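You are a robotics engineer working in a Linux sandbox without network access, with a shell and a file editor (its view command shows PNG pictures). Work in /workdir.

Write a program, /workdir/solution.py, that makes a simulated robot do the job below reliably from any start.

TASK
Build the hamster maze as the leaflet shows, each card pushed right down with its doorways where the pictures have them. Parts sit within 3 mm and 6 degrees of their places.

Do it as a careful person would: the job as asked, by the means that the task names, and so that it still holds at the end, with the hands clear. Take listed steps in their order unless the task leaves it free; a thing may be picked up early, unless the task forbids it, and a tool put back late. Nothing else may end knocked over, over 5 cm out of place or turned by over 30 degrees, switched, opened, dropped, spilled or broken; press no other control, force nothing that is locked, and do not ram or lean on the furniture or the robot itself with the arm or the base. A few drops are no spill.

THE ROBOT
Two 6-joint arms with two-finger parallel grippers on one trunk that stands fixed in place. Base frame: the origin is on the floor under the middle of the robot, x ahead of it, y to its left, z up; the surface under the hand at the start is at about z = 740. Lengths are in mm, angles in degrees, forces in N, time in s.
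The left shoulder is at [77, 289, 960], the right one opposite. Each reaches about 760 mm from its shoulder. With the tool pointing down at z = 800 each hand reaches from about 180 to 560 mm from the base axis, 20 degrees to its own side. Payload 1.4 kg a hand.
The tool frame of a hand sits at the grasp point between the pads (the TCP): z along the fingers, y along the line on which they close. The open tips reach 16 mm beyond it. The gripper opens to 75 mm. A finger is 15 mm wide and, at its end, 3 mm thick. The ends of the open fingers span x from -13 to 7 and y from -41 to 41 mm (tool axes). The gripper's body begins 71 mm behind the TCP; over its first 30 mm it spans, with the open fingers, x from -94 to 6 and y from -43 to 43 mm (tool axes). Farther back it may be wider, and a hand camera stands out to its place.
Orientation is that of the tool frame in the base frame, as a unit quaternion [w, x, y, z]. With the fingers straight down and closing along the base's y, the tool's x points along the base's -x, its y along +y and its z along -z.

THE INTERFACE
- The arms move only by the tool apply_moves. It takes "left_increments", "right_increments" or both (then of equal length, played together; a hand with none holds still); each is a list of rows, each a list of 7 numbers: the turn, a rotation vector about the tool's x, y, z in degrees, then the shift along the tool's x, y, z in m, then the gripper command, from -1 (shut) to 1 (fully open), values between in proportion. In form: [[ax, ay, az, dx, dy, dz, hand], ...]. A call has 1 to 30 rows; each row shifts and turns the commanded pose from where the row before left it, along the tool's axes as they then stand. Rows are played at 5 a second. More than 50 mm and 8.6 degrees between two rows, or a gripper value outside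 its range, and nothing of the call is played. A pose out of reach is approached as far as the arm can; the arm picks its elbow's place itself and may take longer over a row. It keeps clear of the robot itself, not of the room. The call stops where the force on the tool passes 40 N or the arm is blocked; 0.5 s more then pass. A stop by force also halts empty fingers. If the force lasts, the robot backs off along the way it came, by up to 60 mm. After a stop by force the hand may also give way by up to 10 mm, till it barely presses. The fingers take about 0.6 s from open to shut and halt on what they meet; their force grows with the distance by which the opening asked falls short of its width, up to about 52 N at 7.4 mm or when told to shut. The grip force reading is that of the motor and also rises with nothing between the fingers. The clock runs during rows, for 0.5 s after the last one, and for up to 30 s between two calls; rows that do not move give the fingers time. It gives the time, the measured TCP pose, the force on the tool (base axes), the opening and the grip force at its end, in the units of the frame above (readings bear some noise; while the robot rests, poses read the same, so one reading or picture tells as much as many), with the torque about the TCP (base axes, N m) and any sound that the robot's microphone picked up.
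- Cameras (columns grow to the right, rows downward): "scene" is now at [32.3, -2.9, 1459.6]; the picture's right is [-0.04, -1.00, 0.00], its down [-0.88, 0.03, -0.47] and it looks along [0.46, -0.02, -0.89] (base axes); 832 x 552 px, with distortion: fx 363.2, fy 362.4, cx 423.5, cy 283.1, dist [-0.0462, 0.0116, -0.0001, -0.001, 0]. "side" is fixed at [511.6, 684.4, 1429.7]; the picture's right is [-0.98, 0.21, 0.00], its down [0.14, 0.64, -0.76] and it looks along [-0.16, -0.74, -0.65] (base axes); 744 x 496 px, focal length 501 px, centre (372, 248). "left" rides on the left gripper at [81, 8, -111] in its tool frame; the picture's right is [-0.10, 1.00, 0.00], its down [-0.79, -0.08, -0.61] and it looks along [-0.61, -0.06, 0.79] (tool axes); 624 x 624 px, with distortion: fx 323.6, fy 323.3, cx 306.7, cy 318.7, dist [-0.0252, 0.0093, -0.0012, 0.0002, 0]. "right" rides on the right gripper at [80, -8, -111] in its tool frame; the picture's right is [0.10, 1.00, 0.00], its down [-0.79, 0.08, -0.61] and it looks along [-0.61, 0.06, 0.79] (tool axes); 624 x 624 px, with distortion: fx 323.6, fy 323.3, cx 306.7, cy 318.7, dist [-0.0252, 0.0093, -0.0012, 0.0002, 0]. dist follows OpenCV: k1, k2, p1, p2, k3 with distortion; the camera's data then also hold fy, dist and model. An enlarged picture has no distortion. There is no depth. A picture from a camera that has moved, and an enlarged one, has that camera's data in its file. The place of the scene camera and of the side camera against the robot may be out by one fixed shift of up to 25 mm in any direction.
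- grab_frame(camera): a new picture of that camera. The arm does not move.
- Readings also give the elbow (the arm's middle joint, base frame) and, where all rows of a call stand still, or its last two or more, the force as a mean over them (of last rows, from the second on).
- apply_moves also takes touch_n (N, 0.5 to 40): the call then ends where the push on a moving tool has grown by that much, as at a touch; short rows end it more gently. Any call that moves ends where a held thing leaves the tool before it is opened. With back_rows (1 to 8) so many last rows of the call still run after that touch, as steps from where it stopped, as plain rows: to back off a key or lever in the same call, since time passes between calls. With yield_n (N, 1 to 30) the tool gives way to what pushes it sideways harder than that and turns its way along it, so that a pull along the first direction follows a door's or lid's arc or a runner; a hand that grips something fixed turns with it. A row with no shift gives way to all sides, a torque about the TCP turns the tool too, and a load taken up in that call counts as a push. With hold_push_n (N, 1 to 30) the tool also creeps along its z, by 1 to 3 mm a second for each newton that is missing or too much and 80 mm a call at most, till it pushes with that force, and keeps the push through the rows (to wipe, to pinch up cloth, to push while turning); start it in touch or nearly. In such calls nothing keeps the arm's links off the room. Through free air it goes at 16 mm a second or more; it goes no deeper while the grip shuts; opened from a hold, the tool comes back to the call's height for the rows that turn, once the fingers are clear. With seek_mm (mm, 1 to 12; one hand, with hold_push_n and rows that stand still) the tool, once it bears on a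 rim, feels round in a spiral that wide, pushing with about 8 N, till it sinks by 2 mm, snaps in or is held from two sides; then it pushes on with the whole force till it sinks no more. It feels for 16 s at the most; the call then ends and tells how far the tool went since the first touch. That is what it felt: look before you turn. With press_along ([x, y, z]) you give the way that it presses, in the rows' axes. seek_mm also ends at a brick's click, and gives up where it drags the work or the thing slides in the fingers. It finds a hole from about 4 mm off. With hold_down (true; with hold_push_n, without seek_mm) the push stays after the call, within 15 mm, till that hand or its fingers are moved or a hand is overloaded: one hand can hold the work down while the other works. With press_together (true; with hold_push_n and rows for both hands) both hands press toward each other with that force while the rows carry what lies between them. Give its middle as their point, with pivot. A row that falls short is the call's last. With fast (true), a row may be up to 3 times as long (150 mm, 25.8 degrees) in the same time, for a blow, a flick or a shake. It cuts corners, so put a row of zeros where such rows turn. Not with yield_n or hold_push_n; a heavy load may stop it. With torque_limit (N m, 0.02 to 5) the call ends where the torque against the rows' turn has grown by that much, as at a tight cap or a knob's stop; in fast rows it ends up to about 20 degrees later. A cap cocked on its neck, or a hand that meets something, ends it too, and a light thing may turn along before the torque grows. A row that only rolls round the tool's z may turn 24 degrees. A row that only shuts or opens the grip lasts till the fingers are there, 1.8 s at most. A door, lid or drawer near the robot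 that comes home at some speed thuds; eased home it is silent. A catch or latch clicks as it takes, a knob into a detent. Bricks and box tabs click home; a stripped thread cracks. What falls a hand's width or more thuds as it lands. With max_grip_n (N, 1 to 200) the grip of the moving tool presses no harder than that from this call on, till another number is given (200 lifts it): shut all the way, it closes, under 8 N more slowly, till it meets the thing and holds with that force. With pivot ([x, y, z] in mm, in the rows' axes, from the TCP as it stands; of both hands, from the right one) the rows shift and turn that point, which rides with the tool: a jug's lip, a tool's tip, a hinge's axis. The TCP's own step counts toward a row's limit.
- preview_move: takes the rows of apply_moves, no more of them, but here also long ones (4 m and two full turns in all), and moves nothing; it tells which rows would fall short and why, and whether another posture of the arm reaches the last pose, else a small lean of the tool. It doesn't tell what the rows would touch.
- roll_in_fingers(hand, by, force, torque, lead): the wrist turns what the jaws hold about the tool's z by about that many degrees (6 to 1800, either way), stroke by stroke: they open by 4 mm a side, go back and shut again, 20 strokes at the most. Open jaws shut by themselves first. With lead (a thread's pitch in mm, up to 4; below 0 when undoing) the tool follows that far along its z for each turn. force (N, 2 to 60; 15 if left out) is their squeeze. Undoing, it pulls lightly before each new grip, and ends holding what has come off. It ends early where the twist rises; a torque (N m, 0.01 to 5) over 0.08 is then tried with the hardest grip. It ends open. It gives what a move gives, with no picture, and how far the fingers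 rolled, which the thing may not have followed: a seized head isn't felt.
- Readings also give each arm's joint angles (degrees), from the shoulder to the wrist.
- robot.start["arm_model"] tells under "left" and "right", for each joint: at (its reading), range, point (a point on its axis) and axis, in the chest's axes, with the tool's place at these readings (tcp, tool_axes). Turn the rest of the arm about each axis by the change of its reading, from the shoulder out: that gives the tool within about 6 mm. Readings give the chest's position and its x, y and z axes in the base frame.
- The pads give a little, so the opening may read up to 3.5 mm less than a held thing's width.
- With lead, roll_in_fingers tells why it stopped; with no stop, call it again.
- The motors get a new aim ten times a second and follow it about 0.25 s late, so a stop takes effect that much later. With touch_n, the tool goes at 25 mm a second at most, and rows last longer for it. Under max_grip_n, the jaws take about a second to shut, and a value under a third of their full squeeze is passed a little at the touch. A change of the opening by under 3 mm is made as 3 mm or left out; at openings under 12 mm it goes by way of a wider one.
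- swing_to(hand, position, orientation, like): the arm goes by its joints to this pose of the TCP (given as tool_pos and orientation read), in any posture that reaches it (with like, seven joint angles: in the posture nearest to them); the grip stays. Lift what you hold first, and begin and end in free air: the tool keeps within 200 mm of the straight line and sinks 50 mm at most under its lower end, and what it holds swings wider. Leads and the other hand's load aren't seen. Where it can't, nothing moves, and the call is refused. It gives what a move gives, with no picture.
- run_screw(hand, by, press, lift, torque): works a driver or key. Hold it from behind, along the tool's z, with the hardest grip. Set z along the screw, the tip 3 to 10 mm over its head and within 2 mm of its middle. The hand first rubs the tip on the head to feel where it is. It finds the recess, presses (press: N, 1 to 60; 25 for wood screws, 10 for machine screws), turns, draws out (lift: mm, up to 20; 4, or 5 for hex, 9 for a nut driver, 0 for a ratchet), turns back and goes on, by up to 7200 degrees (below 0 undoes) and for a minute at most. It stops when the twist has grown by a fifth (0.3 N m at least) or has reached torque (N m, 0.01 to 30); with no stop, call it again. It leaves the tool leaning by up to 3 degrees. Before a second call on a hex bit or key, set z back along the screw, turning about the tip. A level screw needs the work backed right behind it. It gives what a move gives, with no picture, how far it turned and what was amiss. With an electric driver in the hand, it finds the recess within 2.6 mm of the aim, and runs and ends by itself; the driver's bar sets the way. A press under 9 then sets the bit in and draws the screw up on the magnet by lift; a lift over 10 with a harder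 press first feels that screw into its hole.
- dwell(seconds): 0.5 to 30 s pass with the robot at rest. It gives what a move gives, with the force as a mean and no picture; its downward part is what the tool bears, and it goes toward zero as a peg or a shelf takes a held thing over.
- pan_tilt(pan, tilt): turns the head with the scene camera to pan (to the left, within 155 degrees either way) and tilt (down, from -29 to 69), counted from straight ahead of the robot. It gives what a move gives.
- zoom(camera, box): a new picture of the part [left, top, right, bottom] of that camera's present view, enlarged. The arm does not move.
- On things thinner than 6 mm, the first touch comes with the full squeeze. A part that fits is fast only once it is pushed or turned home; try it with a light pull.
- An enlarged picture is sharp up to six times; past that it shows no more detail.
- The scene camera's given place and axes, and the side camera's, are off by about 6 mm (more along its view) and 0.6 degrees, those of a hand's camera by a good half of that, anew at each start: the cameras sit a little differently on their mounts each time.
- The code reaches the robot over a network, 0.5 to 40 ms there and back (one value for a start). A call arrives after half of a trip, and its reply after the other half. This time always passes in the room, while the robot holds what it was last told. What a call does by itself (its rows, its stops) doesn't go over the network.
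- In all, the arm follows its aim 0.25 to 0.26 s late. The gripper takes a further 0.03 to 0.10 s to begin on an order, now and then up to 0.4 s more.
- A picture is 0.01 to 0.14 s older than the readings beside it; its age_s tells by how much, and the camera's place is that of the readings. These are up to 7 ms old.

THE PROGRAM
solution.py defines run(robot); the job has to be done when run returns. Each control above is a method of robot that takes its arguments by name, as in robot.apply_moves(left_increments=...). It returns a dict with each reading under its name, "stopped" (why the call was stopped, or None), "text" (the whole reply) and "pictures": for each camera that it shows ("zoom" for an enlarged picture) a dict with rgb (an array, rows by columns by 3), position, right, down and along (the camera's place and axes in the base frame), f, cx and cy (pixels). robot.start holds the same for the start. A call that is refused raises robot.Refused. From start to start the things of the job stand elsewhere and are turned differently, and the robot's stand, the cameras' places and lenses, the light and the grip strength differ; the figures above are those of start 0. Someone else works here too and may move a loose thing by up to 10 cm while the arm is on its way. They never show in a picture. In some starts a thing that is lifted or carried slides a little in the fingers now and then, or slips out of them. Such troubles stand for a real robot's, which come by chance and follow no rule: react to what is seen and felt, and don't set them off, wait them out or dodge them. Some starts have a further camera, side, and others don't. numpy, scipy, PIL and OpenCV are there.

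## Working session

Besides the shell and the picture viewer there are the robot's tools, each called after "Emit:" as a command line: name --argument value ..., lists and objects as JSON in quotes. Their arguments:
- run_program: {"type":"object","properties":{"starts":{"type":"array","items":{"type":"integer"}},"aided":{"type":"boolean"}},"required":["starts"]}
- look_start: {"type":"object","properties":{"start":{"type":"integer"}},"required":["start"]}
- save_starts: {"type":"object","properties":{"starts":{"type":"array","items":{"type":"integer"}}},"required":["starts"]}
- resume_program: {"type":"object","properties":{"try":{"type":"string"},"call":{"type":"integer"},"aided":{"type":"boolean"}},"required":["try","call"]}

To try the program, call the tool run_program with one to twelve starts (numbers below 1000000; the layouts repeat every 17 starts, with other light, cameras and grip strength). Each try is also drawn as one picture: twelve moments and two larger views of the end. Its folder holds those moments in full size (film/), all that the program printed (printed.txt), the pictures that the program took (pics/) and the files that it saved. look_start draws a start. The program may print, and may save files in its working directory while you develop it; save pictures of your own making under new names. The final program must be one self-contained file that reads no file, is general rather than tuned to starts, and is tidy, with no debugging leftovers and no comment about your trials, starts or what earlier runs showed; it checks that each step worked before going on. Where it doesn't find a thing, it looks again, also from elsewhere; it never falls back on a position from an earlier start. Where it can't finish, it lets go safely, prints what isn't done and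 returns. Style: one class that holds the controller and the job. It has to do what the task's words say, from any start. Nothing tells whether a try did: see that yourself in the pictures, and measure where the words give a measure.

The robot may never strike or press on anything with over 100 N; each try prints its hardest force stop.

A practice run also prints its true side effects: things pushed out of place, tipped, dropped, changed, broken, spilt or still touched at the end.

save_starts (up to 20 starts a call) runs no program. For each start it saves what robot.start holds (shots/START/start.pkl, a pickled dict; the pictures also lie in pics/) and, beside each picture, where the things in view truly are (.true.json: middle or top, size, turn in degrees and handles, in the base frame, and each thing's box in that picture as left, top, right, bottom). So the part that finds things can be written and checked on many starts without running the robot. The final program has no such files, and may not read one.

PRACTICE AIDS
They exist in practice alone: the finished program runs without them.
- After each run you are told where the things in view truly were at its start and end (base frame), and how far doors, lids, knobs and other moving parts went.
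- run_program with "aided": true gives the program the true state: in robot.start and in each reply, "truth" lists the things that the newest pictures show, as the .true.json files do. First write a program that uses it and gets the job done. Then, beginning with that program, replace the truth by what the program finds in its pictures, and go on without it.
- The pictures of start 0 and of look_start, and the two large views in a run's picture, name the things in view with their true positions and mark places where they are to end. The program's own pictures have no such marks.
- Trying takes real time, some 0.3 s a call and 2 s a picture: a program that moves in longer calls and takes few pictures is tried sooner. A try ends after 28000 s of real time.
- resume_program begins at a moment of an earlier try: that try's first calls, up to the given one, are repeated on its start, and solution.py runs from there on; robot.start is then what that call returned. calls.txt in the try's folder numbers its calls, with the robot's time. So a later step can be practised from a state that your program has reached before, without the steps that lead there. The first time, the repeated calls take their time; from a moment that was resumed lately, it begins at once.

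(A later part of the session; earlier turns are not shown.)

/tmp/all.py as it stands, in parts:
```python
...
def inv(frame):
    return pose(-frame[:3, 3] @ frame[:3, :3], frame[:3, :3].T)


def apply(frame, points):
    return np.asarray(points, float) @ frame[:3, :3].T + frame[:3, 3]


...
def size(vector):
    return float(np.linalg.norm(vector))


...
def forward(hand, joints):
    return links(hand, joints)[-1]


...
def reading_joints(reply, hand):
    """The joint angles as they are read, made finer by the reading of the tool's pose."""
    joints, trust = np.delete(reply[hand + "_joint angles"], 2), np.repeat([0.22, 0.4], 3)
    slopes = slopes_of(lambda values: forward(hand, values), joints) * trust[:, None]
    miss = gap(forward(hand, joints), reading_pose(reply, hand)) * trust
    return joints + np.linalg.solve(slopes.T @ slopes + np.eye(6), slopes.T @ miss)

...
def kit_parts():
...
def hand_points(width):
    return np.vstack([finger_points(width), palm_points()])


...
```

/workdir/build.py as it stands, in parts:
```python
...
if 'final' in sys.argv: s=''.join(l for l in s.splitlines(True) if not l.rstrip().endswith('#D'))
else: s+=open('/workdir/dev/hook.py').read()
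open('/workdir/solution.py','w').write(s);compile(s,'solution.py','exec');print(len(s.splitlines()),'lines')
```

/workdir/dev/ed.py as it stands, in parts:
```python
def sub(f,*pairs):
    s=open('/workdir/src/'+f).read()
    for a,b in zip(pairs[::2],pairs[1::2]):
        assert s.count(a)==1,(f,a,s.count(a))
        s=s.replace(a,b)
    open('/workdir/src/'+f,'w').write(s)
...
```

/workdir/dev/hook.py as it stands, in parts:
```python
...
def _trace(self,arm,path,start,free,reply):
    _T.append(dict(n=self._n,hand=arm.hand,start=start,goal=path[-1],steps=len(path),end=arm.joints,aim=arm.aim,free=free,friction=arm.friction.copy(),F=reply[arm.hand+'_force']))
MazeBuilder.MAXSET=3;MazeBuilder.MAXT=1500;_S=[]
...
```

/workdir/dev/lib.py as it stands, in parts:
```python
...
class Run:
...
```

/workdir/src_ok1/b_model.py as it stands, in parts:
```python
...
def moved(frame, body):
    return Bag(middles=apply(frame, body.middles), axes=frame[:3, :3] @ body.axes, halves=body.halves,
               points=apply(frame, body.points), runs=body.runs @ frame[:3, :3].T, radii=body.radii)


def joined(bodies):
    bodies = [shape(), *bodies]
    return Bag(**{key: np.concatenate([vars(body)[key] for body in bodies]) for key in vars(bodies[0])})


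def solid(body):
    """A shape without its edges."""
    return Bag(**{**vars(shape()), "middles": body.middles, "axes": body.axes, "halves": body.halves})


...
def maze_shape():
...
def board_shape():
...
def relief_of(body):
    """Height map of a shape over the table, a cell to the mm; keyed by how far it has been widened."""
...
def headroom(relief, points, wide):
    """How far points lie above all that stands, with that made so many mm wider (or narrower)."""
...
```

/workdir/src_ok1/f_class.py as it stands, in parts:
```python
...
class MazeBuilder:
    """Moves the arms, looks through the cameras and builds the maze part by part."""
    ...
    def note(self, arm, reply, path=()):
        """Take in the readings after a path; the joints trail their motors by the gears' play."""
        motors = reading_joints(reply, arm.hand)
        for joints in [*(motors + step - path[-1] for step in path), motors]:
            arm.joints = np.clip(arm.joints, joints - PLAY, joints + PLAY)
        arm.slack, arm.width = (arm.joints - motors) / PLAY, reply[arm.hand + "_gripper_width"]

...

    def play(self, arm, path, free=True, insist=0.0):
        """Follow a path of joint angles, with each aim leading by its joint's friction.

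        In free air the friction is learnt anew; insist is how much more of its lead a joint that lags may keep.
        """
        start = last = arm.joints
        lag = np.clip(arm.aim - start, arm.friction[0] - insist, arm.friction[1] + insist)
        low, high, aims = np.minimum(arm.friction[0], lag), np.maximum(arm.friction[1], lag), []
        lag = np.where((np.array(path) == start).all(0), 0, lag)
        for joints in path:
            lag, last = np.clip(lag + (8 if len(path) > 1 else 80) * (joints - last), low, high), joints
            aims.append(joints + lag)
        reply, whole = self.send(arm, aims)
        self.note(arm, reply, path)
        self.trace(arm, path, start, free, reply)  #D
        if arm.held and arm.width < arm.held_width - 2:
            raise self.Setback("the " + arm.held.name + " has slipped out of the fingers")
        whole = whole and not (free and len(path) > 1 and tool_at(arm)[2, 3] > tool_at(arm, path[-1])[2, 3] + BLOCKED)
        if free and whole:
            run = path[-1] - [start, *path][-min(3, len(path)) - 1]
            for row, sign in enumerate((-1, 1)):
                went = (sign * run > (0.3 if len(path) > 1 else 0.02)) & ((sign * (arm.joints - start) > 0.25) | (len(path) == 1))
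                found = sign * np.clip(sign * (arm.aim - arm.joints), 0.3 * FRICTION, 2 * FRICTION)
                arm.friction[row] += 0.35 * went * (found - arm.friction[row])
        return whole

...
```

```bash
cd /workdir && for s in 46 49; do ./L $s | awk '$1<=300' | grep "PICK\|PLACE\|gripped\|at grasp\|SETB" | awk '$2!="gripped" || !seen[$1]++' | cut -c1-200; echo; done; sed -n '/^def relief_of/,/^def distances/p' src/b_model.py src/a_geometry.py | head -80
```

```text
 22 PICK purple cup left 15.5 width 30.5 span 30.5 gape 22 [0. 0.03 -1.] [-136.71 411.4 6.31]
 36 at grasp [0.21 -0.84 0.49 0.05 -0.07 0.06]
 39 gripped 0.75 35 [0.09 -0.41 -0.07 -0.53 -0.01 0.95] [0.15 0.36 0.35 0.64 2.81 0.67] [-0.35 0.01 -0.11 0. -0.52 0.96]
 41 PLACE 15.1 [-64.5 320.48 14.76] [-0.5 0.87 0.03] False
 56 PICK purple cup left 8.7 width 30.5 span 30.5 gape 22 [0.31 -0.53 -0.79] [-76.15 340.09 20.97]
 69 at grasp [0.17 -0.11 0.4 0.36 0.4 -0.03]
 72 gripped 0.64 42 [0.27 -0.33 -0.09 -0.68 -0.16 -1.85] [0.3 0.16 0.35 1.48 2.61 0.46] [-0.14 0.4 -0.37 1.3 -0.68 -1.32]
 74 PLACE 15.8 [-62.23 322.23 14.76] [-0.71 0.71 0.03] False
 87 PICK purple cup left 8.5 width 30.5 span 30.5 gape 22 [0.43 -0.44 -0.79] [-79.83 336.6 20.97]
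 99 at grasp [0.7 0.41 0.03 0.46 0.53 0.12]
 102 gripped 0.69 44 [0.25 -0.45 -0.09 -0.98 -0.88 -1.37] [0.18 0.17 0.35 2.11 2.14 0.43] [-0.06 0.12 -0.49 0.89 -1.34 -1.01]
 104 PLACE 7.2 [62. -93. 6.] [0. 0. 1.] True
 128 PICK right hurdle left 22.8 width 44 span 44 gape 16 [0.05 -0.34 -0.94] [3. 410.36 2.75]
 145 at grasp [0.68 0.19 -0.42 -0.33 0.46 0.13]
 148 gripped 0.79 107 [0.13 -0.04 0.32 -0.12 -0.27 -0.47] [0.16 0.09 0.32 0.63 1.63 0.33] [-0.13 0.13 0.27 -0.07 -0.16 -0.53]
 150 PLACE 18.4 [-2.98 335.79 1.75] [0.33 -0.09 0.94] False
 168 PICK right hurdle left 3.5 width 12 span 12 gape 22 [0.08 0.33 -0.94] [-7.11 325.89 23.44]
 178 at grasp [0.15 0.25 0.3 0.06 0.16 -0.02]
 181 gripped 0.89 75 [0.11 0.56 0.04 0.15 0.57 0.08] [0.17 0.53 0.33 0.52 0.49 0.22] [0.52 0.12 -0.15 0.58 0.01 -0.13]
 183 PLACE 10.1 [-110. -200. 0.] [0. 0. 1.] False
 201 PICK right hurdle left 3.4 width 12 span 12 gape 22 [0. -0.34 -0.94] [-108.86 -189.12 23.44]
 213 at grasp [-0.15 1.17 -0.08 -0.25 0.07 -0.08]
 216 gripped 0.9 79 [-0.04 -0.42 0.09 -0.38 -0.33 0.7] [0.08 0.54 0.32 0.45 0.52 0.21] [0.3 0.27 -0.11 0.55 0.39 0.54]
 218 PLACE 10.0 [-110. -200. 0.] [0. 0. 1.] False
 232 PICK right hurdle left 3.4 width 12 span 12 gape 22 [-0. -0.34 -0.94] [-108.44 -187.41 23.44]
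 244 at grasp [-0.79 -0.46 0.35 0.05 -0.11 -0.22]
 247 gripped 0.9 79 [-0.08 -0.37 0.08 -0.25 -0.16 -0.22] [0.07 0.54 0.33 0.68 0.47 0.21] [0.29 0.07 -0.08 0.07 0.25 -0.26]
 249 PLACE 10.1 [-110. -200. 0.] [0. 0. 1.] False
 263 PICK right hurdle left 3.4 width 12 span 12 gape 22 [0. -0.34 -0.94] [-109.32 -187.68 23.44]
 275 at grasp [0.14 -0.82 -0.35 0.08 0.07 0.02]
 278 gripped 0.88 77 [-0.1 -0.52 0.12 -0.35 0. -0.15] [0.07 0.53 0.33 0.57 0.46 0.2] [0.4 0.06 -0.1 -0.05 0.35 -0.14]
 280 PLACE 1.5 [0. -93. 6.] [0. 0. 1.] True

 21 PICK purple cup left 9.9 width 30.5 span 30.5 gape 22 [0.53 -0.36 -0.77] [-84.84 315.62 27.9]
 34 at grasp [-0.1 -0.08 -0.58 -0.39 1.01 0.19]
 37 gripped 0.53 40 [0.02 -0.34 0.02 0.35 -0.5 -0.05] [0.77 0.58 0.26 0.56 0.42 3.97] [-0.01 0.41 -0. 0.42 0.19 -0.4]
 39 PLACE 4.2 [62. -93. 6.] [0. 0. 1.] True
 66 PICK right hurdle left 3.5 width 12 span 12 gape 22 [0.34 -0.03 -0.94] [-90.55 381.13 23.44]
 76 at grasp [-0.15 0.2 1.03 0.24 0.12 -0.05]
 79 gripped 0.89 78 [0.11 0.06 -0.03 0.45 -0.09 0.03] [0.54 0.1 0.32 0.47 0.4 0.23] [0.07 0.04 -0.07 0.44 0.05 -0.13]
 81 PLACE 10.1 [-110. -200. 0.] [0. 0. 1.] False
 107 PICK right hurdle left 3.5 width 12 span 12 gape 22 [0.17 -0.3 -0.94] [-115.32 -190.73 23.44]
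 117 at grasp [-0.6 0.92 -0.64 -0.09 -0.12 -0.01]
 120 gripped 0.87 76 [-0.2 0.23 0.01 0.23 -0.59 -0.05] [0.28 0.52 0.33 0.47 0.51 0.22] [-0.28 0.19 0.09 0.57 0.1 -0.26]
 122 PLACE 10.1 [-110. -200. 0.] [0. 0. 1.] False
 141 PICK right hurdle left 3.5 width 12 span 12 gape 22 [0.17 -0.3 -0.94] [-115.71 -188.14 23.44]
 148 SETBACK the right hurdle is not where it was
 159 PICK right hurdle left 5.7 width 12 span 12 gape 22 [0.08 -0.15 -0.98] [-95.16 -235.7 26.9]
 177 at grasp [-0.53 0.26 -0.75 0.19 0.04 -0.01]
 180 gripped 0.8 59 [-0.01 -0.14 0.02 -0.16 -0.39 -0.05] [0.19 0.38 0.34 0.45 0.52 0.21] [0.01 0.14 -0.09 0.25 0.32 -0.09]
 182 PLACE 1.4 [0. -93. 6.] [0. 0. 1.] True
 219 PICK left hurdle left 3.7 width 12 span 12 gape 22 [0. 0. -1.] [70.92 375.7 24.]
 234 at grasp [0.22 0.4 0.66 -0.16 0.24 0.02]
 237 gripped 0.89 100 [-0.03 0.02 0.15 0.64 0.14 -0.52] [0.1 0.29 0.36 0.62 0.38 0.2] [-0.09 0.09 0.23 0.31 0.57 -0.52]
 239 PLACE 8.7 [-70. 330. 0.] [0. 0. 1.] False
 255 PICK left hurdle left 1.8 width 12 span 12 gape 22 [0. -0. -1.] [-68.1 330.35 24.]
 267 at grasp [-0.33 0.05 0.35 0.14 0.13 -0.08]
 270 gripped 0.89 85 [-0.22 0.02 0.08 -0.12 -0.2 -0.07] [0.27 0.17 0.36 0.42 0.58 0.22] [-0.27 0.09 0.08 -0.01 0.24 -0.07]
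 272 PLACE 0.6 [0. 93. 6.] [0. 0. 1.] True
 300 PICK blue card left 1.3 width 4 span 4 gape 22 [0.09 0. -1.] [14.6 190. 50.03]

def relief_of(body):
    """Height map of a shape over the table, a cell to the mm; keyed by how far it has been widened."""
    heights = np.full(RELIEF_SIZE, TABLE, np.float32)
    for corners in sorted(corners_of(body), key=lambda box: box[:, 2].max()):
        outline = cv2.convexHull(np.round((corners[:, :2] - RELIEF_LOW)[:, ::-1] * 16).astype(np.int32))
        cv2.fillConvexPoly(heights, outline, max(TABLE, corners[:, 2].max()), shift=4)
    return {0: heights}


def headroom(relief, points, wide):
    """How far points lie above all that stands, with that made so many mm wider (or narrower)."""
    if wide not in relief:
        disc = cv2.getStructuringElement(cv2.MORPH_ELLIPSE, (2 * abs(wide) + 1,) * 2)
        relief[wide] = (cv2.dilate if wide > 0 else cv2.erode)(relief[0], disc)
    row, column = (np.clip(points[..., k] - RELIEF_LOW[k] + 0.5, 0, RELIEF_SIZE[k] - 1).astype(np.intp) for k in (0, 1))
    return points[..., 2] - relief[wide][row, column]


def carried(frames, points):
    """Points as each of many poses carries them."""
    return points @ np.swapaxes(frames[..., :3, :3], -1, -2) + frames[..., None, :3, 3]


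def hidden(eye, points, body, grow=-0.15):
    """Which points a shape hides from the eye."""
    result = np.zeros(len(points), bool)
    if not len(points):
        return result
    rays, ahead = (points - eye).T, unit(points.mean(0) - eye)
    cone = np.arccos(np.clip(unit(rays.T) @ ahead, -1, 1)).max()
    share = (np.linalg.norm(body.halves, axis=1) + 2 * abs(grow)) / np.linalg.norm(body.middles - eye, axis=1)
    near = (share > 1) | (np.arccos(np.clip(unit(body.middles - eye) @ ahead, -1, 1)) < cone + np.arcsin(share.clip(0, 1)))
    with np.errstate(divide="ignore", invalid="ignore"):
        for middle, axes, half in zip(body.middles[near], body.axes[near], body.halves[near] + grow):
            origin, slope = ((eye - middle) @ axes)[:, None], 1 / (axes.T @ rays)
            first, second = (-half[:, None] - origin) * slope, (half[:, None] - origin) * slope
            enter, leave = np.minimum(first, second).max(0), np.maximum(first, second).min(0)
            result |= (enter < leave) & (enter < 1) & (leave > 0)
    return result
"""Builds the hamster maze of the leaflet with a two-armed robot.

Lengths are in mm and angles in degrees; a pose is a 4 x 4 matrix. The kit's frame lies on the
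board under the middle of the maze, x away from the robot, y to its left, z up. The joint readings
miss the true hand by some degrees, so every fine move is aimed by fitting the kit's edges in
the hand's own picture.
"""
import itertools
from types import SimpleNamespace as Bag

import cv2
import numpy as np
from scipy.spatial.transform import Rotation

# ---------------------------------------------------------------- poses


def turn(vector):
    """Rotation matrix of a rotation vector in degrees."""
    return cv2.Rodrigues(np.radians(np.asarray(vector, float)))[0]


def turn_vector(matrix):
    return np.degrees(Rotation.from_matrix(matrix[:3, :3]).as_rotvec())


def pose(position=(0, 0, 0), rotation=None):
    result = np.eye(4)
    result[:3, 3] = position
    if rotation is not None:
        result[:3, :3] = rotation
    return result


def shift(x=0.0, y=0.0, z=0.0):
    return pose((x, y, z))


def spin(axis, angle):
    """Pose turned about the x, y or z axis (0, 1, 2); an array of angles gives as many poses."""
    c, s = np.cos(np.radians(angle)), np.sin(np.radians(angle))
```

```bash
cd /workdir && cat > dev/t72.py <<'E'
exec(open('/workdir/dev/lib.py').read())
for s,ns in (('46',(183,218,249,280)),('49',(81,122,182,239,272))):
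    R=Run(s)
    for n in ns:
        k=[k for k in R.K if k['n']<=n][-1];parts=kit_parts();part=parts[k['held']]
        scen=solid(joined([maze_shape(),board_shape()]+[moved(P,p.shape) for i,(p,P) in enumerate(zip(parts,k['poses'])) if P is not None and i!=k['held']]))
        relief=relief_of(scen)
        for tw in part.twins:
            tool=part.goal@tw@inv(k['hold']);pts=apply(tool,hand_points(k['width']+1+2))
            print(s,n,round(k['width'],1),tool[:3,2],[round(float(headroom(relief,pts,w).min()),1) for w in (0,1,2,3,5,8)],pts[headroom(relief,pts,0).argmin()])
E
python3 dev/t72.py; grep -n "def finger_points" -A22 src/b_model.py; grep -n "FRAME\|def maze_shape" -A0 src/b_model.py; sed -n '/^def maze_shape/,/^def board_shape/p' src/b_model.py
```

```text
46 183 11.2 [ 0.01  0.34 -0.94] [-12.9, -12.9, -16.6, -20.1, -26.3, -35.7] [ -22.09 -121.73   49.1 ]
46 183 11.2 [-0.01 -0.34 -0.94] [0.2, 0.2, 0.2, 0.2, 0.2, 0.2] [  8.29 -78.43   9.71]
46 218 11.2 [ 0.01  0.33 -0.94] [-8.6, -12.2, -15.9, -19.2, -25.5, -31.9] [ -24.09 -122.09   53.36]
46 218 11.2 [-0.01 -0.33 -0.94] [0.8, 0.8, 0.8, 0.8, 0.8, 0.8] [  8.54 -79.03  10.33]
46 249 11.4 [ 0.    0.34 -0.94] [-8.7, -12.2, -12.2, -16.0, -22.6, -28.8] [ -23.64 -121.96   53.27]
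46 249 11.4 [-0.   -0.34 -0.94] [0.8, 0.8, 0.8, 0.8, 0.8, 0.8] [  8.47 -79.74  10.32]
46 280 10.9 [-0.    0.34 -0.94] [-7.4, -10.9, -14.7, -18.1, -21.3, -30.7] [  23.3  -122.43   54.64]
46 280 10.9 [ 0.   -0.34 -0.94] [2.0, 2.0, 2.0, 2.0, 2.0, 2.0] [ -8.14 -78.9   11.55]
49 81 11.2 [ 0.01  0.34 -0.94] [-9.3, -12.8, -12.8, -16.5, -23.1, -29.3] [ -23.72 -121.79   52.73]
49 81 11.2 [-0.01 -0.34 -0.94] [0.3, 0.3, 0.3, 0.3, 0.3, 0.3] [  8.25 -79.86   9.87]
49 122 11.2 [ 0.01  0.34 -0.94] [-8.5, -12.1, -12.1, -15.8, -22.3, -31.7] [ -23.93 -122.     53.45]
49 122 11.2 [-0.01 -0.34 -0.94] [1.1, 1.1, 1.1, 1.1, 1.1, 1.1] [  8.35 -79.63  10.61]
49 182 11.2 [ 0.    0.16 -0.99] [-8.8, -15.7, -22.3, -28.9, -40.4, -46.3] [ -20.21 -122.07   53.16]
49 182 11.2 [-0.   -0.16 -0.99] [6.2, 6.2, 6.2, 6.2, 3.4, 0.3] [  8.4  -70.14  15.73]
49 239 11.2 [ 0.01 -0.01 -1.  ] [-36.4, -36.4, -36.4, -39.0, -41.6, -44.3] [-13.26 121.51  25.57]
49 239 11.2 [-0.01  0.01 -1.  ] [-1.1, -1.1, -1.1, -1.1, -1.1, -1.1] [ 8.4  79.84  8.48]
49 272 11.2 [-0. -0. -1.] [-20.9, -23.4, -23.4, -25.9, -25.9, -30.9] [ 15.91 123.75  41.08]
49 272 11.2 [ 0.  0. -1.] [4.4, 4.4, 4.4, 4.4, 4.4, 4.4] [-8.25 87.62 13.94]
184:def finger_points(width):
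185-    """Points along the edges of the fingers, in the tool's frame."""
186-    lines = []
187-    for s in (1, -1):
188-        rings = [[(x, s * (width / 2 + depth), z) for x, depth in ((7, 0), (7, thick), (back, thick), (back, 0), (7, 0))]
189-                 for z, back, thick in FINGER]
190-        lines += [line for rail in list(zip(*rings))[:4] for line in chain(rail)]
191-        lines += chain(rings[0]) + [(ring[1], ring[2]) for ring in rings[1:-1:2]]
192-    return shape(lines=lines, spacing=3.8).points
193-
194-
195-def palm_points():
196-    """Points on the rest of the hand."""
197-    lines = [line for box in PALM + CAMERA_MOUNT for line in block_lines(*box)]
198-    lines += [((-94, y, -62), (7, y, -62)) for y in (-22, 0, 22)] + [((7, 0, -62), (7, 0, -118)), ((0, 0, -118), (102, 0, -104))]
199-    return np.vstack([shape(lines=lines, spacing=14).points, shape(lines=rectangle(-94, 7, -45, 45, -62), spacing=3.8).points])
200-
201-
202-def hand_corners(width):
203-    """The points of a hand that stand out most."""
204-    fingers = [(x, width / 2 + thick, z) for z, back, thick in FINGER[[0, 5, 8]] for x in (7, back)]
205-    rest = [(102, 18, -104), (72, 18, -104), (102, 20, -138), (40, 10, -118)]
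206-    rest += [(x, 45, z) for x in (7, -18, -43, -68, -94) for z in (-62, -87)]
77:def maze_shape():
def maze_shape():
    boxes = [((-114, -127, 0), (114, 127, FLOOR))]
    lines = rectangle(-95.6, 95.6, -126.6, 126.6, WALL_TOP) + rectangle(-91.5, 91.5, -122.4, 122.4, WALL_TOP)
    lines += rectangle(-91, 91, -122, 122, FLOOR) + block_lines(*boxes[0])
    lines += circle(*RING, 19.15, 9.55) + circle(*RING, 16.65, 9.55)
    lines += circle(*SOCKET, 8.2, 33.5, 12) + circle(*SOCKET, 5.6, 33.5, 12)
    rails = []
    for s in (1, -1):
        boxes += [((s * 91, -127, FLOOR), (s * 96, 127, WALL_TOP)), ((-96, s * 122, FLOOR), (96, s * 127, WALL_TOP))]
        lines += rectangle(-10, 10, s * 67, s * 119, 9.55) + rectangle(-6.7, 6.7, s * 70.3, s * 115.7, 9.55)
        for t in (1, -1):
            ribs = [((s * 91, y + t * 2.35, FLOOR), (s * 85, y + t * 6.45, 55)) for y in (-62, 0, 62)]
            ribs += [((x + t * 2.35, s * 122, FLOOR), (x + t * 6.45, s * 116, 55)) for x in (-31, 31)]
            lines += [line for rib in ribs for line in block_lines(*rib)[8:]]
            for y in (-62, 0, 62):
                lines += rectangle(s * 91, s * 85, y + t * 4.1, y + t * 6.45, 60)
            for x in (-31, 31):
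                lines += rectangle(x + t * 4.1, x + t * 6.45, s * 122, s * 116, 60)
            boxes += [(low, (*high[:2], 60)) for low, high in ribs]
            boxes += [((t * 6.7, s * 67, FLOOR), (t * 10, s * 119, 9.55)),
                      ((-10, s * 93 + t * 22.7, FLOOR), (10, s * 93 + t * 26, 9.55)),
                      ((s * 96, t * 25 - s * 93, FLOOR), (s * 101, t * 30 - s * 93, 54))]
            rails.append(((s * 101, t * 19.5 - s * 93, FLOOR), (s * 105, t * 30 - s * 93, 54)))
    return joined([shape(boxes, lines), blocks(rails), post(*SOCKET, 8.2, FLOOR, 33.5)])


def board_shape():
```

```bash
cd /workdir && ./L 46 | awk '$1>=168 && $1<=183' | cut -c1-200; python3 - <<'E'
exec(open('/workdir/dev/lib.py').read())
R=Run('46')
for k in R.K:
    if 168<=k['n']<=183: print(k['n'],k['tool'][:3,3],k['tool'][:3,2],k['joints'],None if k['held'] is None else inv(k['hold'])[:3,3])
for t in R.T:
    if 168<=t['n']<=183: print(t['n'],t['steps'],t['goal'],t['end'],t['aim'])
E
sed -n 170,184p $(ls -d runs/*_start46|tail -1)/calls.txt
```

```text
 168 examine right hurdle [-4.8 337.66 9.] 0.96 153 0.96 [-4.25 337.74 9.] [0. 0. 1.] [(1.18, 0), (0.92, 180), (0.48, 134), (0.48, 90)]
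 168 study [2.27 1.94 0.76 0.74]
 168 PICK right hurdle left 3.5 width 12 span 12 gape 22 [0.08 0.33 -0.94] [-7.11 325.89 23.44]
 169 route 1 0.0 27
 171 look left 0.93 500 [0.38 0.17 0.29 0.03 -0.03 -0.04] [0.08 0.03 0.07 0.03]
 172 follow 0.91 154 0.89 [0.04 -0.11 -0.04]
 174 look left 0.93 465 [0.34 -0.41 -0.28 0.04 0.07 0.06] [0.06 0.03 0.06 0.03]
 175 follow 0.93 158 0.79 [-0.34 0.31 0.07]
 177 look left 0.92 417 [0.22 -0.06 0.14 0.06 0.05 0.] [0.05 0.03 0.05 0.03]
 178 follow 0.81 136 0.32 [-0.48 0.18 -0.1]
 178 at grasp [0.15 0.25 0.3 0.06 0.16 -0.02]
 179 width 11.2
 180 look left 0.93 415 [0.22 0.2 -0.28 0.01 0.08 -0.01] [0.05 0.03 0.05 0.02]
 181 gripped 0.89 75 [0.11 0.56 0.04 0.15 0.57 0.08] [0.17 0.53 0.33 0.52 0.49 0.22] [0.52 0.12 -0.15 0.58 0.01 -0.13]
 181 gripped 0.89 75 [0.11 0.57 0.04 0.11 0.42 0.06] [0.17 0.53 0.33 0.52 0.49 0.22] [0.53 0.12 -0.15 0.59 0.01 -0.13]
 181 gripped 0.86 74 [0.1 0.56 0.03 0.07 0.31 0.04] [0.17 0.54 0.33 0.55 0.49 0.22] [0.52 0.12 -0.15 0.64 -0.01 -0.15]
 183 look left 0.91 483 [0.44 -0. 0.24 0.01 0.08 0.06] [0.06 0.03 0.06 0.03]
 183 held 0.68 57 [-0. -0.12 0. 0.06 0. -0.05] slid 0.67 56 [-0.02 -0.28 0.61] 0.67 
 183 TRUE held minus est [-0.07 0.09 -0.47] tilt 0 est 0.34
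 183 PLACE 10.1 [-110. -200. 0.] [0. 0. 1.] False
 183 route 8 0.0 95
171 [ -6.54 325.29  68.04] [ 0.08  0.33 -0.94] [-29.89  20.87 115.51  28.69 104.23  44.33] None
174 [ -7.58 325.44  47.29] [ 0.08  0.33 -0.94] [-29.82  23.53 117.45  24.25 104.75  43.78] None
177 [ -7.93 325.29  23.09] [ 0.08  0.33 -0.94] [-30.04  26.75 119.45  18.87 104.29  43.78] None
180 [ -7.86 324.6   21.25] [ 0.09  0.33 -0.94] [-30.04  26.95 119.77  18.17 104.09  43.78] None
183 [ -9.1  323.92  55.71] [ 0.08  0.33 -0.94] [-30.04  21.85 117.43  25.63 104.08  43.93] [-13.4    0.12  21.22]
170 15 [-29.91  20.9  115.57  28.6  104.36  43.96] [-29.89  20.87 115.51  28.69 104.23  44.33] [-29.25  19.16 116.46  27.   105.85  45.18]
173 5 [-29.93  23.45 117.4   24.17 104.37  43.86] [-29.82  23.53 117.45  24.25 104.75  43.78] [-29.61  24.82 118.32  22.54 105.86  42.81]
176 6 [-30.01  26.8  119.33  18.9  104.42  43.9 ] [-30.04  26.75 119.45  18.87 104.29  43.78] [-30.66  28.14 120.23  17.24 102.92  43.82]
182 8 [-29.99  22.07 117.15  25.7  104.1   43.82] [-30.04  21.85 117.43  25.63 104.08  43.93] [-30.29  20.34 115.97  26.98 103.01  44.2 ]
170 391.0 s apply_moves
171 391.0 s grab_frame
172 391.1 s zoom
173 392.8 s apply_moves
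174 392.8 s grab_frame
175 392.9 s zoom
176 394.7 s apply_moves
177 394.7 s grab_frame
178 394.8 s zoom
179 397.4 s apply_moves
180 397.5 s grab_frame
181 397.6 s zoom
182 399.8 s apply_moves
183 399.9 s grab_frame
184 419.9 s apply_moves
```

```bash
cd /workdir && cp -r src src_ctx10 && python3 - <<'E'
exec(open('dev/ed.py').read())
sub('f_class.py','''    def play(self, arm, path, free=True, insist=0.0):''','''    def rest(self, arm, reply):
        """Wait while the soft joints still creep after a move; gives the last reply."""
        for _ in range(3):
            before, reply = reply, self.robot.dwell(seconds=0.5)
            self.creep(arm, reading_joints(reply, arm.hand) - reading_joints(before, arm.hand))  #D
            if np.abs(reading_joints(reply, arm.hand) - reading_joints(before, arm.hand)).max() < 0.25:
                break
        return reply

    def play(self, arm, path, free=True, insist=0.0):''',
'''        self.note(arm, reply, path)
        self.trace''','''        self.note(arm, self.rest(arm, reply), path)
        self.trace''')
s=open('dev/hook.py').read()
s=s.replace("F=reply[arm.hand+'_force']))","F=reply[arm.hand+'_force'],creep=_C[:]));_C.clear()\n_C=[];MazeBuilder.creep=lambda self,arm,d:_C.append(d)")
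open('dev/hook.py','w').write(s)
E
cat dev/lim3.py; python3 dev/mk.py dev/lim3.py
```

```text
MazeBuilder.STEPS=range(1);MazeBuilder.MAXT=2400
2046 lines
```

Emit:
run_program --starts '[46,48]' --aided true

```text
start 46: the program ran to its end; ended at 540 s after 332 calls; force stops 0; side effects: none; picture: runs/037_start46/film.png
truly, at the start (base frame, mm): striped hurdle middle [225.0, 449.0, 766.0], turned 103.0 degrees; striped hurdle middle [377.0, 564.0, 746.0], turned 9.0 degrees; purple treat cup middle [236.0, 567.0, 755.0], turned 2.0 degrees; blue maze card middle [388.0, 350.0, 785.0], turned 0.0 degrees; yellow maze card middle [388.0, 412.0, 785.0], turned 0.0 degrees; pink maze card middle [408.0, -72.0, 785.0], turned 0.0 degrees; white maze card middle [408.0, -124.0, 785.0], turned 0.0 degrees; orange maze card middle [408.0, -20.0, 785.0], turned 0.0 degrees; green start gate middle [448.0, -185.0, 795.0], turned -90.0 degrees; red goal gate middle [373.0, -185.0, 795.0], turned -90.0 degrees; black maze flag middle [473.0, 487.0, 814.0], turned -90.0 degrees; maze base middle [373.0, 160.0, 788.0], turned -90.0 degrees; hamster maze kit board middle [373.0, 160.0, 758.0], turned -90.0 degrees
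truly, at the end (base frame, mm): striped hurdle middle [373.0, 253.0, 772.0], turned -90.0 degrees; striped hurdle middle [374.0, 67.0, 772.0], turned 90.0 degrees; purple treat cup middle [436.0, 66.0, 774.0], turned -56.0 degrees; blue maze card middle [388.0, 350.0, 785.0], turned 0.0 degrees; yellow maze card middle [388.0, 412.0, 785.0], turned 0.0 degrees; pink maze card middle [408.0, -72.0, 785.0], turned 0.0 degrees; white maze card middle [408.0, -124.0, 785.0], turned 0.0 degrees; orange maze card middle [408.0, -20.0, 785.0], turned 0.0 degrees; green start gate middle [448.0, -185.0, 795.0], turned -90.0 degrees; red goal gate middle [373.0, -185.0, 795.0], turned -90.0 degrees; black maze flag middle [473.0, 487.0, 814.0], turned -90.0 degrees
Not in place: blue card, yellow card, pink card, white card, orange card, green gate, red gate, flag
real 552 cpu 126 {'apply_moves': 237, 'dwell': 97, 'grab_frame': 44, 'pan_tilt': 6, 'zoom': 23, 'swing_to': 22}

start 48: the program ran to its end; ended at 353 s after 240 calls; force stops 0; side effects: none; picture: runs/037_start48/film.png
truly, at the start (base frame, mm): striped hurdle middle [358.0, 427.0, 766.0], turned -61.0 degrees; striped hurdle middle [289.0, 284.0, 766.0], turned -112.0 degrees; purple treat cup middle [482.0, 519.0, 751.0], turned -179.0 degrees; blue maze card middle [438.0, 300.0, 785.0], turned 0.0 degrees; yellow maze card middle [438.0, 362.0, 785.0], turned 0.0 degrees; pink maze card middle [458.0, -122.0, 785.0], turned 0.0 degrees; white maze card middle [458.0, -174.0, 785.0], turned 0.0 degrees; orange maze card middle [458.0, -70.0, 785.0], turned 0.0 degrees; green start gate middle [498.0, -235.0, 795.0], turned -90.0 degrees; red goal gate middle [423.0, -235.0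, 795.0], turned -90.0 degrees; black maze flag middle [523.0, 437.0, 814.0], turned -90.0 degrees; maze base middle [423.0, 110.0, 788.0], turned -90.0 degrees; hamster maze kit board middle [423.0, 110.0, 758.0], turned -90.0 degrees
truly, at the end (base frame, mm): striped hurdle middle [423.0, 17.0, 772.0], turned -90.0 degrees; striped hurdle middle [423.0, 203.0, 772.0], turned -90.0 degrees; purple treat cup middle [484.0, 18.0, 774.0], turned -165.0 degrees; blue maze card middle [438.0, 300.0, 785.0], turned 0.0 degrees; yellow maze card middle [438.0, 362.0, 785.0], turned 0.0 degrees; pink maze card middle [458.0, -122.0, 785.0], turned 0.0 degrees; white maze card middle [458.0, -174.0, 785.0], turned 0.0 degrees; orange maze card middle [458.0, -70.0, 785.0], turned 0.0 degrees; green start gate middle [498.0, -235.0, 795.0], turned -90.0 degrees; red goal gate middle [423.0, -235.0, 795.0], turned -90.0 degrees; black maze flag middle [523.0, 437.0, 814.0], turned -90.0 degrees
Not in place: blue card, yellow card, pink card, white card, orange card, green gate, red gate, flag
real 362 cpu 72 {'apply_moves': 148, 'dwell': 71, 'grab_frame': 35, 'pan_tilt': 5, 'zoom': 17, 'swing_to': 15}
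```

```bash
cd /workdir && ./Q 46; ./Q 48; cat > dev/t73.py <<'E'
exec(open('/workdir/dev/lib.py').read())
T=sum((Run(s).T for s in sys.argv[1:]),[])
for name,sel in (('travel',lambda t:t['steps']>1 and size(t['goal']-t['start'])>15),('stroke',lambda t:t['steps']>1 and size(t['goal']-t['start'])<=15 and t['free']),('contact',lambda t:t['steps']>1 and not t['free']),('swing',lambda t:t['steps']==1)):
    U=[t for t in T if sel(t)];c=np.array([t['creep'][0] for t in U]);e=np.array([t['end']-t['goal'] for t in U]);sg=np.array([np.sign(t['goal']-t['start']) for t in U])
    mm=[size(forward(t['hand'],t['end'])[:3,3]-forward(t['hand'],t['end']-sum(t['creep']))[:3,3]) for t in U]
    print(name,len(U),'creep rms',np.sqrt((c**2).mean(0)),'mm pct',np.percentile(mm,[50,75,90,100]),'dwells',np.bincount([len(t['creep']) for t in U]))
    print('   end-goal rms',np.sqrt((e**2).mean(0)),'mean along',(e*sg).mean(0),'before rest rms',np.sqrt(((e-c)**2).mean(0)))
    s2=[t['creep'][1] for t in U if len(t['creep'])>1]
    if s2: print('   second',np.sqrt((np.array(s2)**2).mean(0)))
print(T[-1]['friction'])
E
python3 dev/t73.py 46 48
```

```text
29 purple cup left 15.5 set
77 purple cup left 8.6 IN True 1.06
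136 right hurdle left 22.8 set
195 right hurdle left 3.5 IN True 0.37
266 left hurdle left 2.0 SLID@303 IN True 0.78

31 purple cup left 11.9 IN True 1.03
97 right hurdle left 3.9 IN True 0.41
181 left hurdle left 2.4 IN True 0.59
travel 45 creep rms [0.06 0.09 0.12 0.22 0.08 0.27] mm pct [0.65 1.   1.52 2.56] dwells [ 0 16 29]
   end-goal rms [0.17 0.37 0.22 0.27 0.19 0.14] mean along [-0.05  0.1  -0.03  0.04 -0.02 -0.04] before rest rms [0.2  0.36 0.25 0.28 0.21 0.34]
   second [0.02 0.02 0.04 0.02 0.02 0.  ]
stroke 22 creep rms [0.04 0.09 0.06 0.21 0.03 0.09] mm pct [0.73 0.96 1.31 2.11] dwells [ 0 16  6]
   end-goal rms [0.05 0.32 0.26 0.34 0.12 0.2 ] mean along [-0.01  0.13  0.    0.02 -0.04  0.1 ] before rest rms [0.06 0.3  0.27 0.39 0.12 0.21]
   second [0.02 0.04 0.01 0.01 0.01 0.01]
contact 35 creep rms [0.02 0.03 0.1  0.22 0.02 0.03] mm pct [0.31 0.79 1.05 2.02] dwells [ 0 27  8]
   end-goal rms [0.09 0.39 0.25 0.43 0.14 0.1 ] mean along [ 0.   -0.26 -0.06 -0.13  0.03  0.  ] before rest rms [0.08 0.4  0.27 0.46 0.13 0.1 ]
   second [0.02 0.01 0.03 0.03 0.02 0.01]
swing 43 creep rms [0.06 0.05 0.03 0.1  0.09 0.11] mm pct [0.33 0.68 1.05 1.99] dwells [ 0 36  7]
   end-goal rms [0.08 0.11 0.04 0.19 0.09 0.13] mean along [-0.01 -0.01  0.    0.05 -0.01  0.03] before rest rms [0.09 0.12 0.03 0.18 0.11 0.15]
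   second [0.02 0.01 0.02 0.01 0.03 0.  ]
[[-0.43 -1.35 -1.17 -1.36 -1.43 -0.78]
 [ 0.56  1.27  0.99  1.26  1.36  0.96]]
```

```bash
cd /workdir && for s in 46 48; do ./L $s | grep "PICK\|closely\|TRUE held\|IN \|side view" | cut -c1-150; done
```

```text
 29 PICK purple cup left 15.5 width 30.5 span 30.5 gape 22 [0. 0.03 -1.] [-136.68 411.42 6.31]
 52 TRUE held minus est [-0.24 0.08 0.02] tilt 89 est 88.96
 56 TRUE held minus est [-0.8 1.39 -2.71] tilt 88 est 88.58
 62 TRUE held minus est [-0.79 0.84 -1.16] tilt 88 est 88.07
 77 PICK purple cup left 8.6 width 30.5 span 30.5 gape 22 [0.31 -0.53 -0.79] [-75.03 339.6 20.97]
 100 TRUE held minus est [-0. 0.24 0.07] tilt 88 est 89.61
 108 side view scene 0.86 459 [0.28 0.14 0.3 -0.03 0.09 -0.04] [0.22 0.06 0.37]
 108 closely 0.63 44 [0.36 -0.09 -0.47 0.1 -1.74 0.03] slid 0.73 51 [0.37 -0.49 -3.17] 2.07 
 108 TRUE held minus est [-0.6 0.63 -0.66] tilt 1 est 1.6
 113 TRUE held minus est [-0.04 -0.02 -0.73] tilt 1 est 0.85
 119 IN purple cup True
 136 PICK right hurdle left 22.8 width 44 span 44 gape 12 [0.05 -0.34 -0.94] [3.04 410.32 2.75]
 168 TRUE held minus est [-0.31 -0.42 0.14] tilt 91 est 90.58
 173 TRUE held minus est [-0.52 -0.06 -0.08] tilt 20 est 20.11
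 176 TRUE held minus est [0.28 0.18 -1.13] tilt 20 est 20.57
 195 PICK right hurdle left 3.5 width 12 span 12 gape 22 [0.17 0.3 -0.94] [-9.85 325.4 23.44]
 219 TRUE held minus est [-1.01 -0.75 0.42] tilt 0 est 0.65
 228 side view scene 0.85 561 [0.52 0.14 -0.83 0.07 -0.06 0.01] [0.17 0.05 0.38]
 228 closely 0.77 118 [0.47 0.05 0.6 -0.17 0.74 0.38] slid 0.77 117 [0.21 0.03 1.49] 1.16 
 228 TRUE held minus est [-0.44 0.17 0.74] tilt 1 est 0.97
 235 TRUE held minus est [0.79 0.29 1.54] tilt 2 est 0.85
 244 TRUE held minus est [0.7 0.37 1.7] tilt 2 est 0.82
 248 IN right hurdle True
 266 PICK left hurdle left 2.0 width 12 span 12 gape 22 [0.04 -0.17 -0.98] [-149.01 292.64 23.6]
 294 TRUE held minus est [0.12 0.17 0.43] tilt 1 est 1.79
 303 side view scene 0.94 517 [-0.19 -0.16 0.63 0.02 -0.09 0.07] [0.12 0.08 0.18]
 303 closely 0.77 102 [0.63 -0.02 1.04 -0.09 -0.06 0.04] slid 0.85 104 [0.22 -1.04 1.75] 5.14 SLID
 303 TRUE held minus est [0.19 -0.09 -2.26] tilt 1 est 1.78
 310 TRUE held minus est [-0. -0.63 -0.61] tilt 2 est 1.27
 313 TRUE held minus est [0.4 -0.46 -0.25] tilt 3 est 1.66
 319 IN left hurdle True
 31 PICK purple cup left 11.9 width 30.5 span 30.5 gape 6 [0.33 -0.55 -0.77] [54.24 417.08 6.9]
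 54 TRUE held minus est [-0.67 1.2 -0.11] tilt 1 est 1.38
 63 side view scene 0.92 394 [0.5 0.07 0.12 0.01 0.1 -0.07] [0.27 0.06 0.39]
 63 closely 0.69 59 [0.46 0. -0.04 0.07 -0.32 0.] slid 0.64 56 [0. 0.45 -1.57] 2.4 
 63 TRUE held minus est [-1.48 0.87 -0.09] tilt 1 est 0.26
 68 TRUE held minus est [-0.65 0.97 -0.02] tilt 1 est 0.63
 74 IN purple cup True
 97 PICK right hurdle left 3.9 width 12 span 12 gape 22 [0.16 -0.3 -0.94] [-70.86 327.78 23.44]
 125 TRUE held minus est [0.04 0.98 0.41] tilt 0 est 0.58
 134 side view scene 0.9 500 [0.37 0.17 -0.28 -0.03 0.08 -0.06] [0.17 0.06 0.3]
 134 closely 0.83 134 [0.95 0.03 0.01 -0.05 0.43 0.19] slid 0.81 127 [0.4 -0.4 2.25] 1.52 
 134 TRUE held minus est [-0.07 0.29 0.05] tilt 1 est 0.86
 139 TRUE held minus est [-0.2 -0.37 1.14] tilt 1 est 1.16
 153 TRUE held minus est [-0.27 -0.39 1.18] tilt 1 est 1.12
 159 IN right hurdle True
 181 PICK left hurdle left 2.4 width 12 span 12 gape 22 [0. -0. -1.] [-134.48 173.18 24.]
 207 TRUE held minus est [-0.34 -0.06 0.15] tilt 0 est 0.3
 215 side view scene 0.92 510 [0.13 0.14 -0.15 0.03 -0.12 0.02] [0.13 0.07 0.2]
 215 closely 0.8 144 [-0.14 -0.08 1.34 0.11 0.01 0.03] slid 0.8 143 [-0.09 1.42 -0.05] 0.19 
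 215 TRUE held minus est [-0.33 0.17 0.86] tilt 0 est 0.39
 218 TRUE held minus est [-0.23 -0.29 1.19] tilt 1 est 1.5
 221 TRUE held minus est [0.07 -0.19 1.12] tilt 1 est 1.21
 227 IN left hurdle True
```

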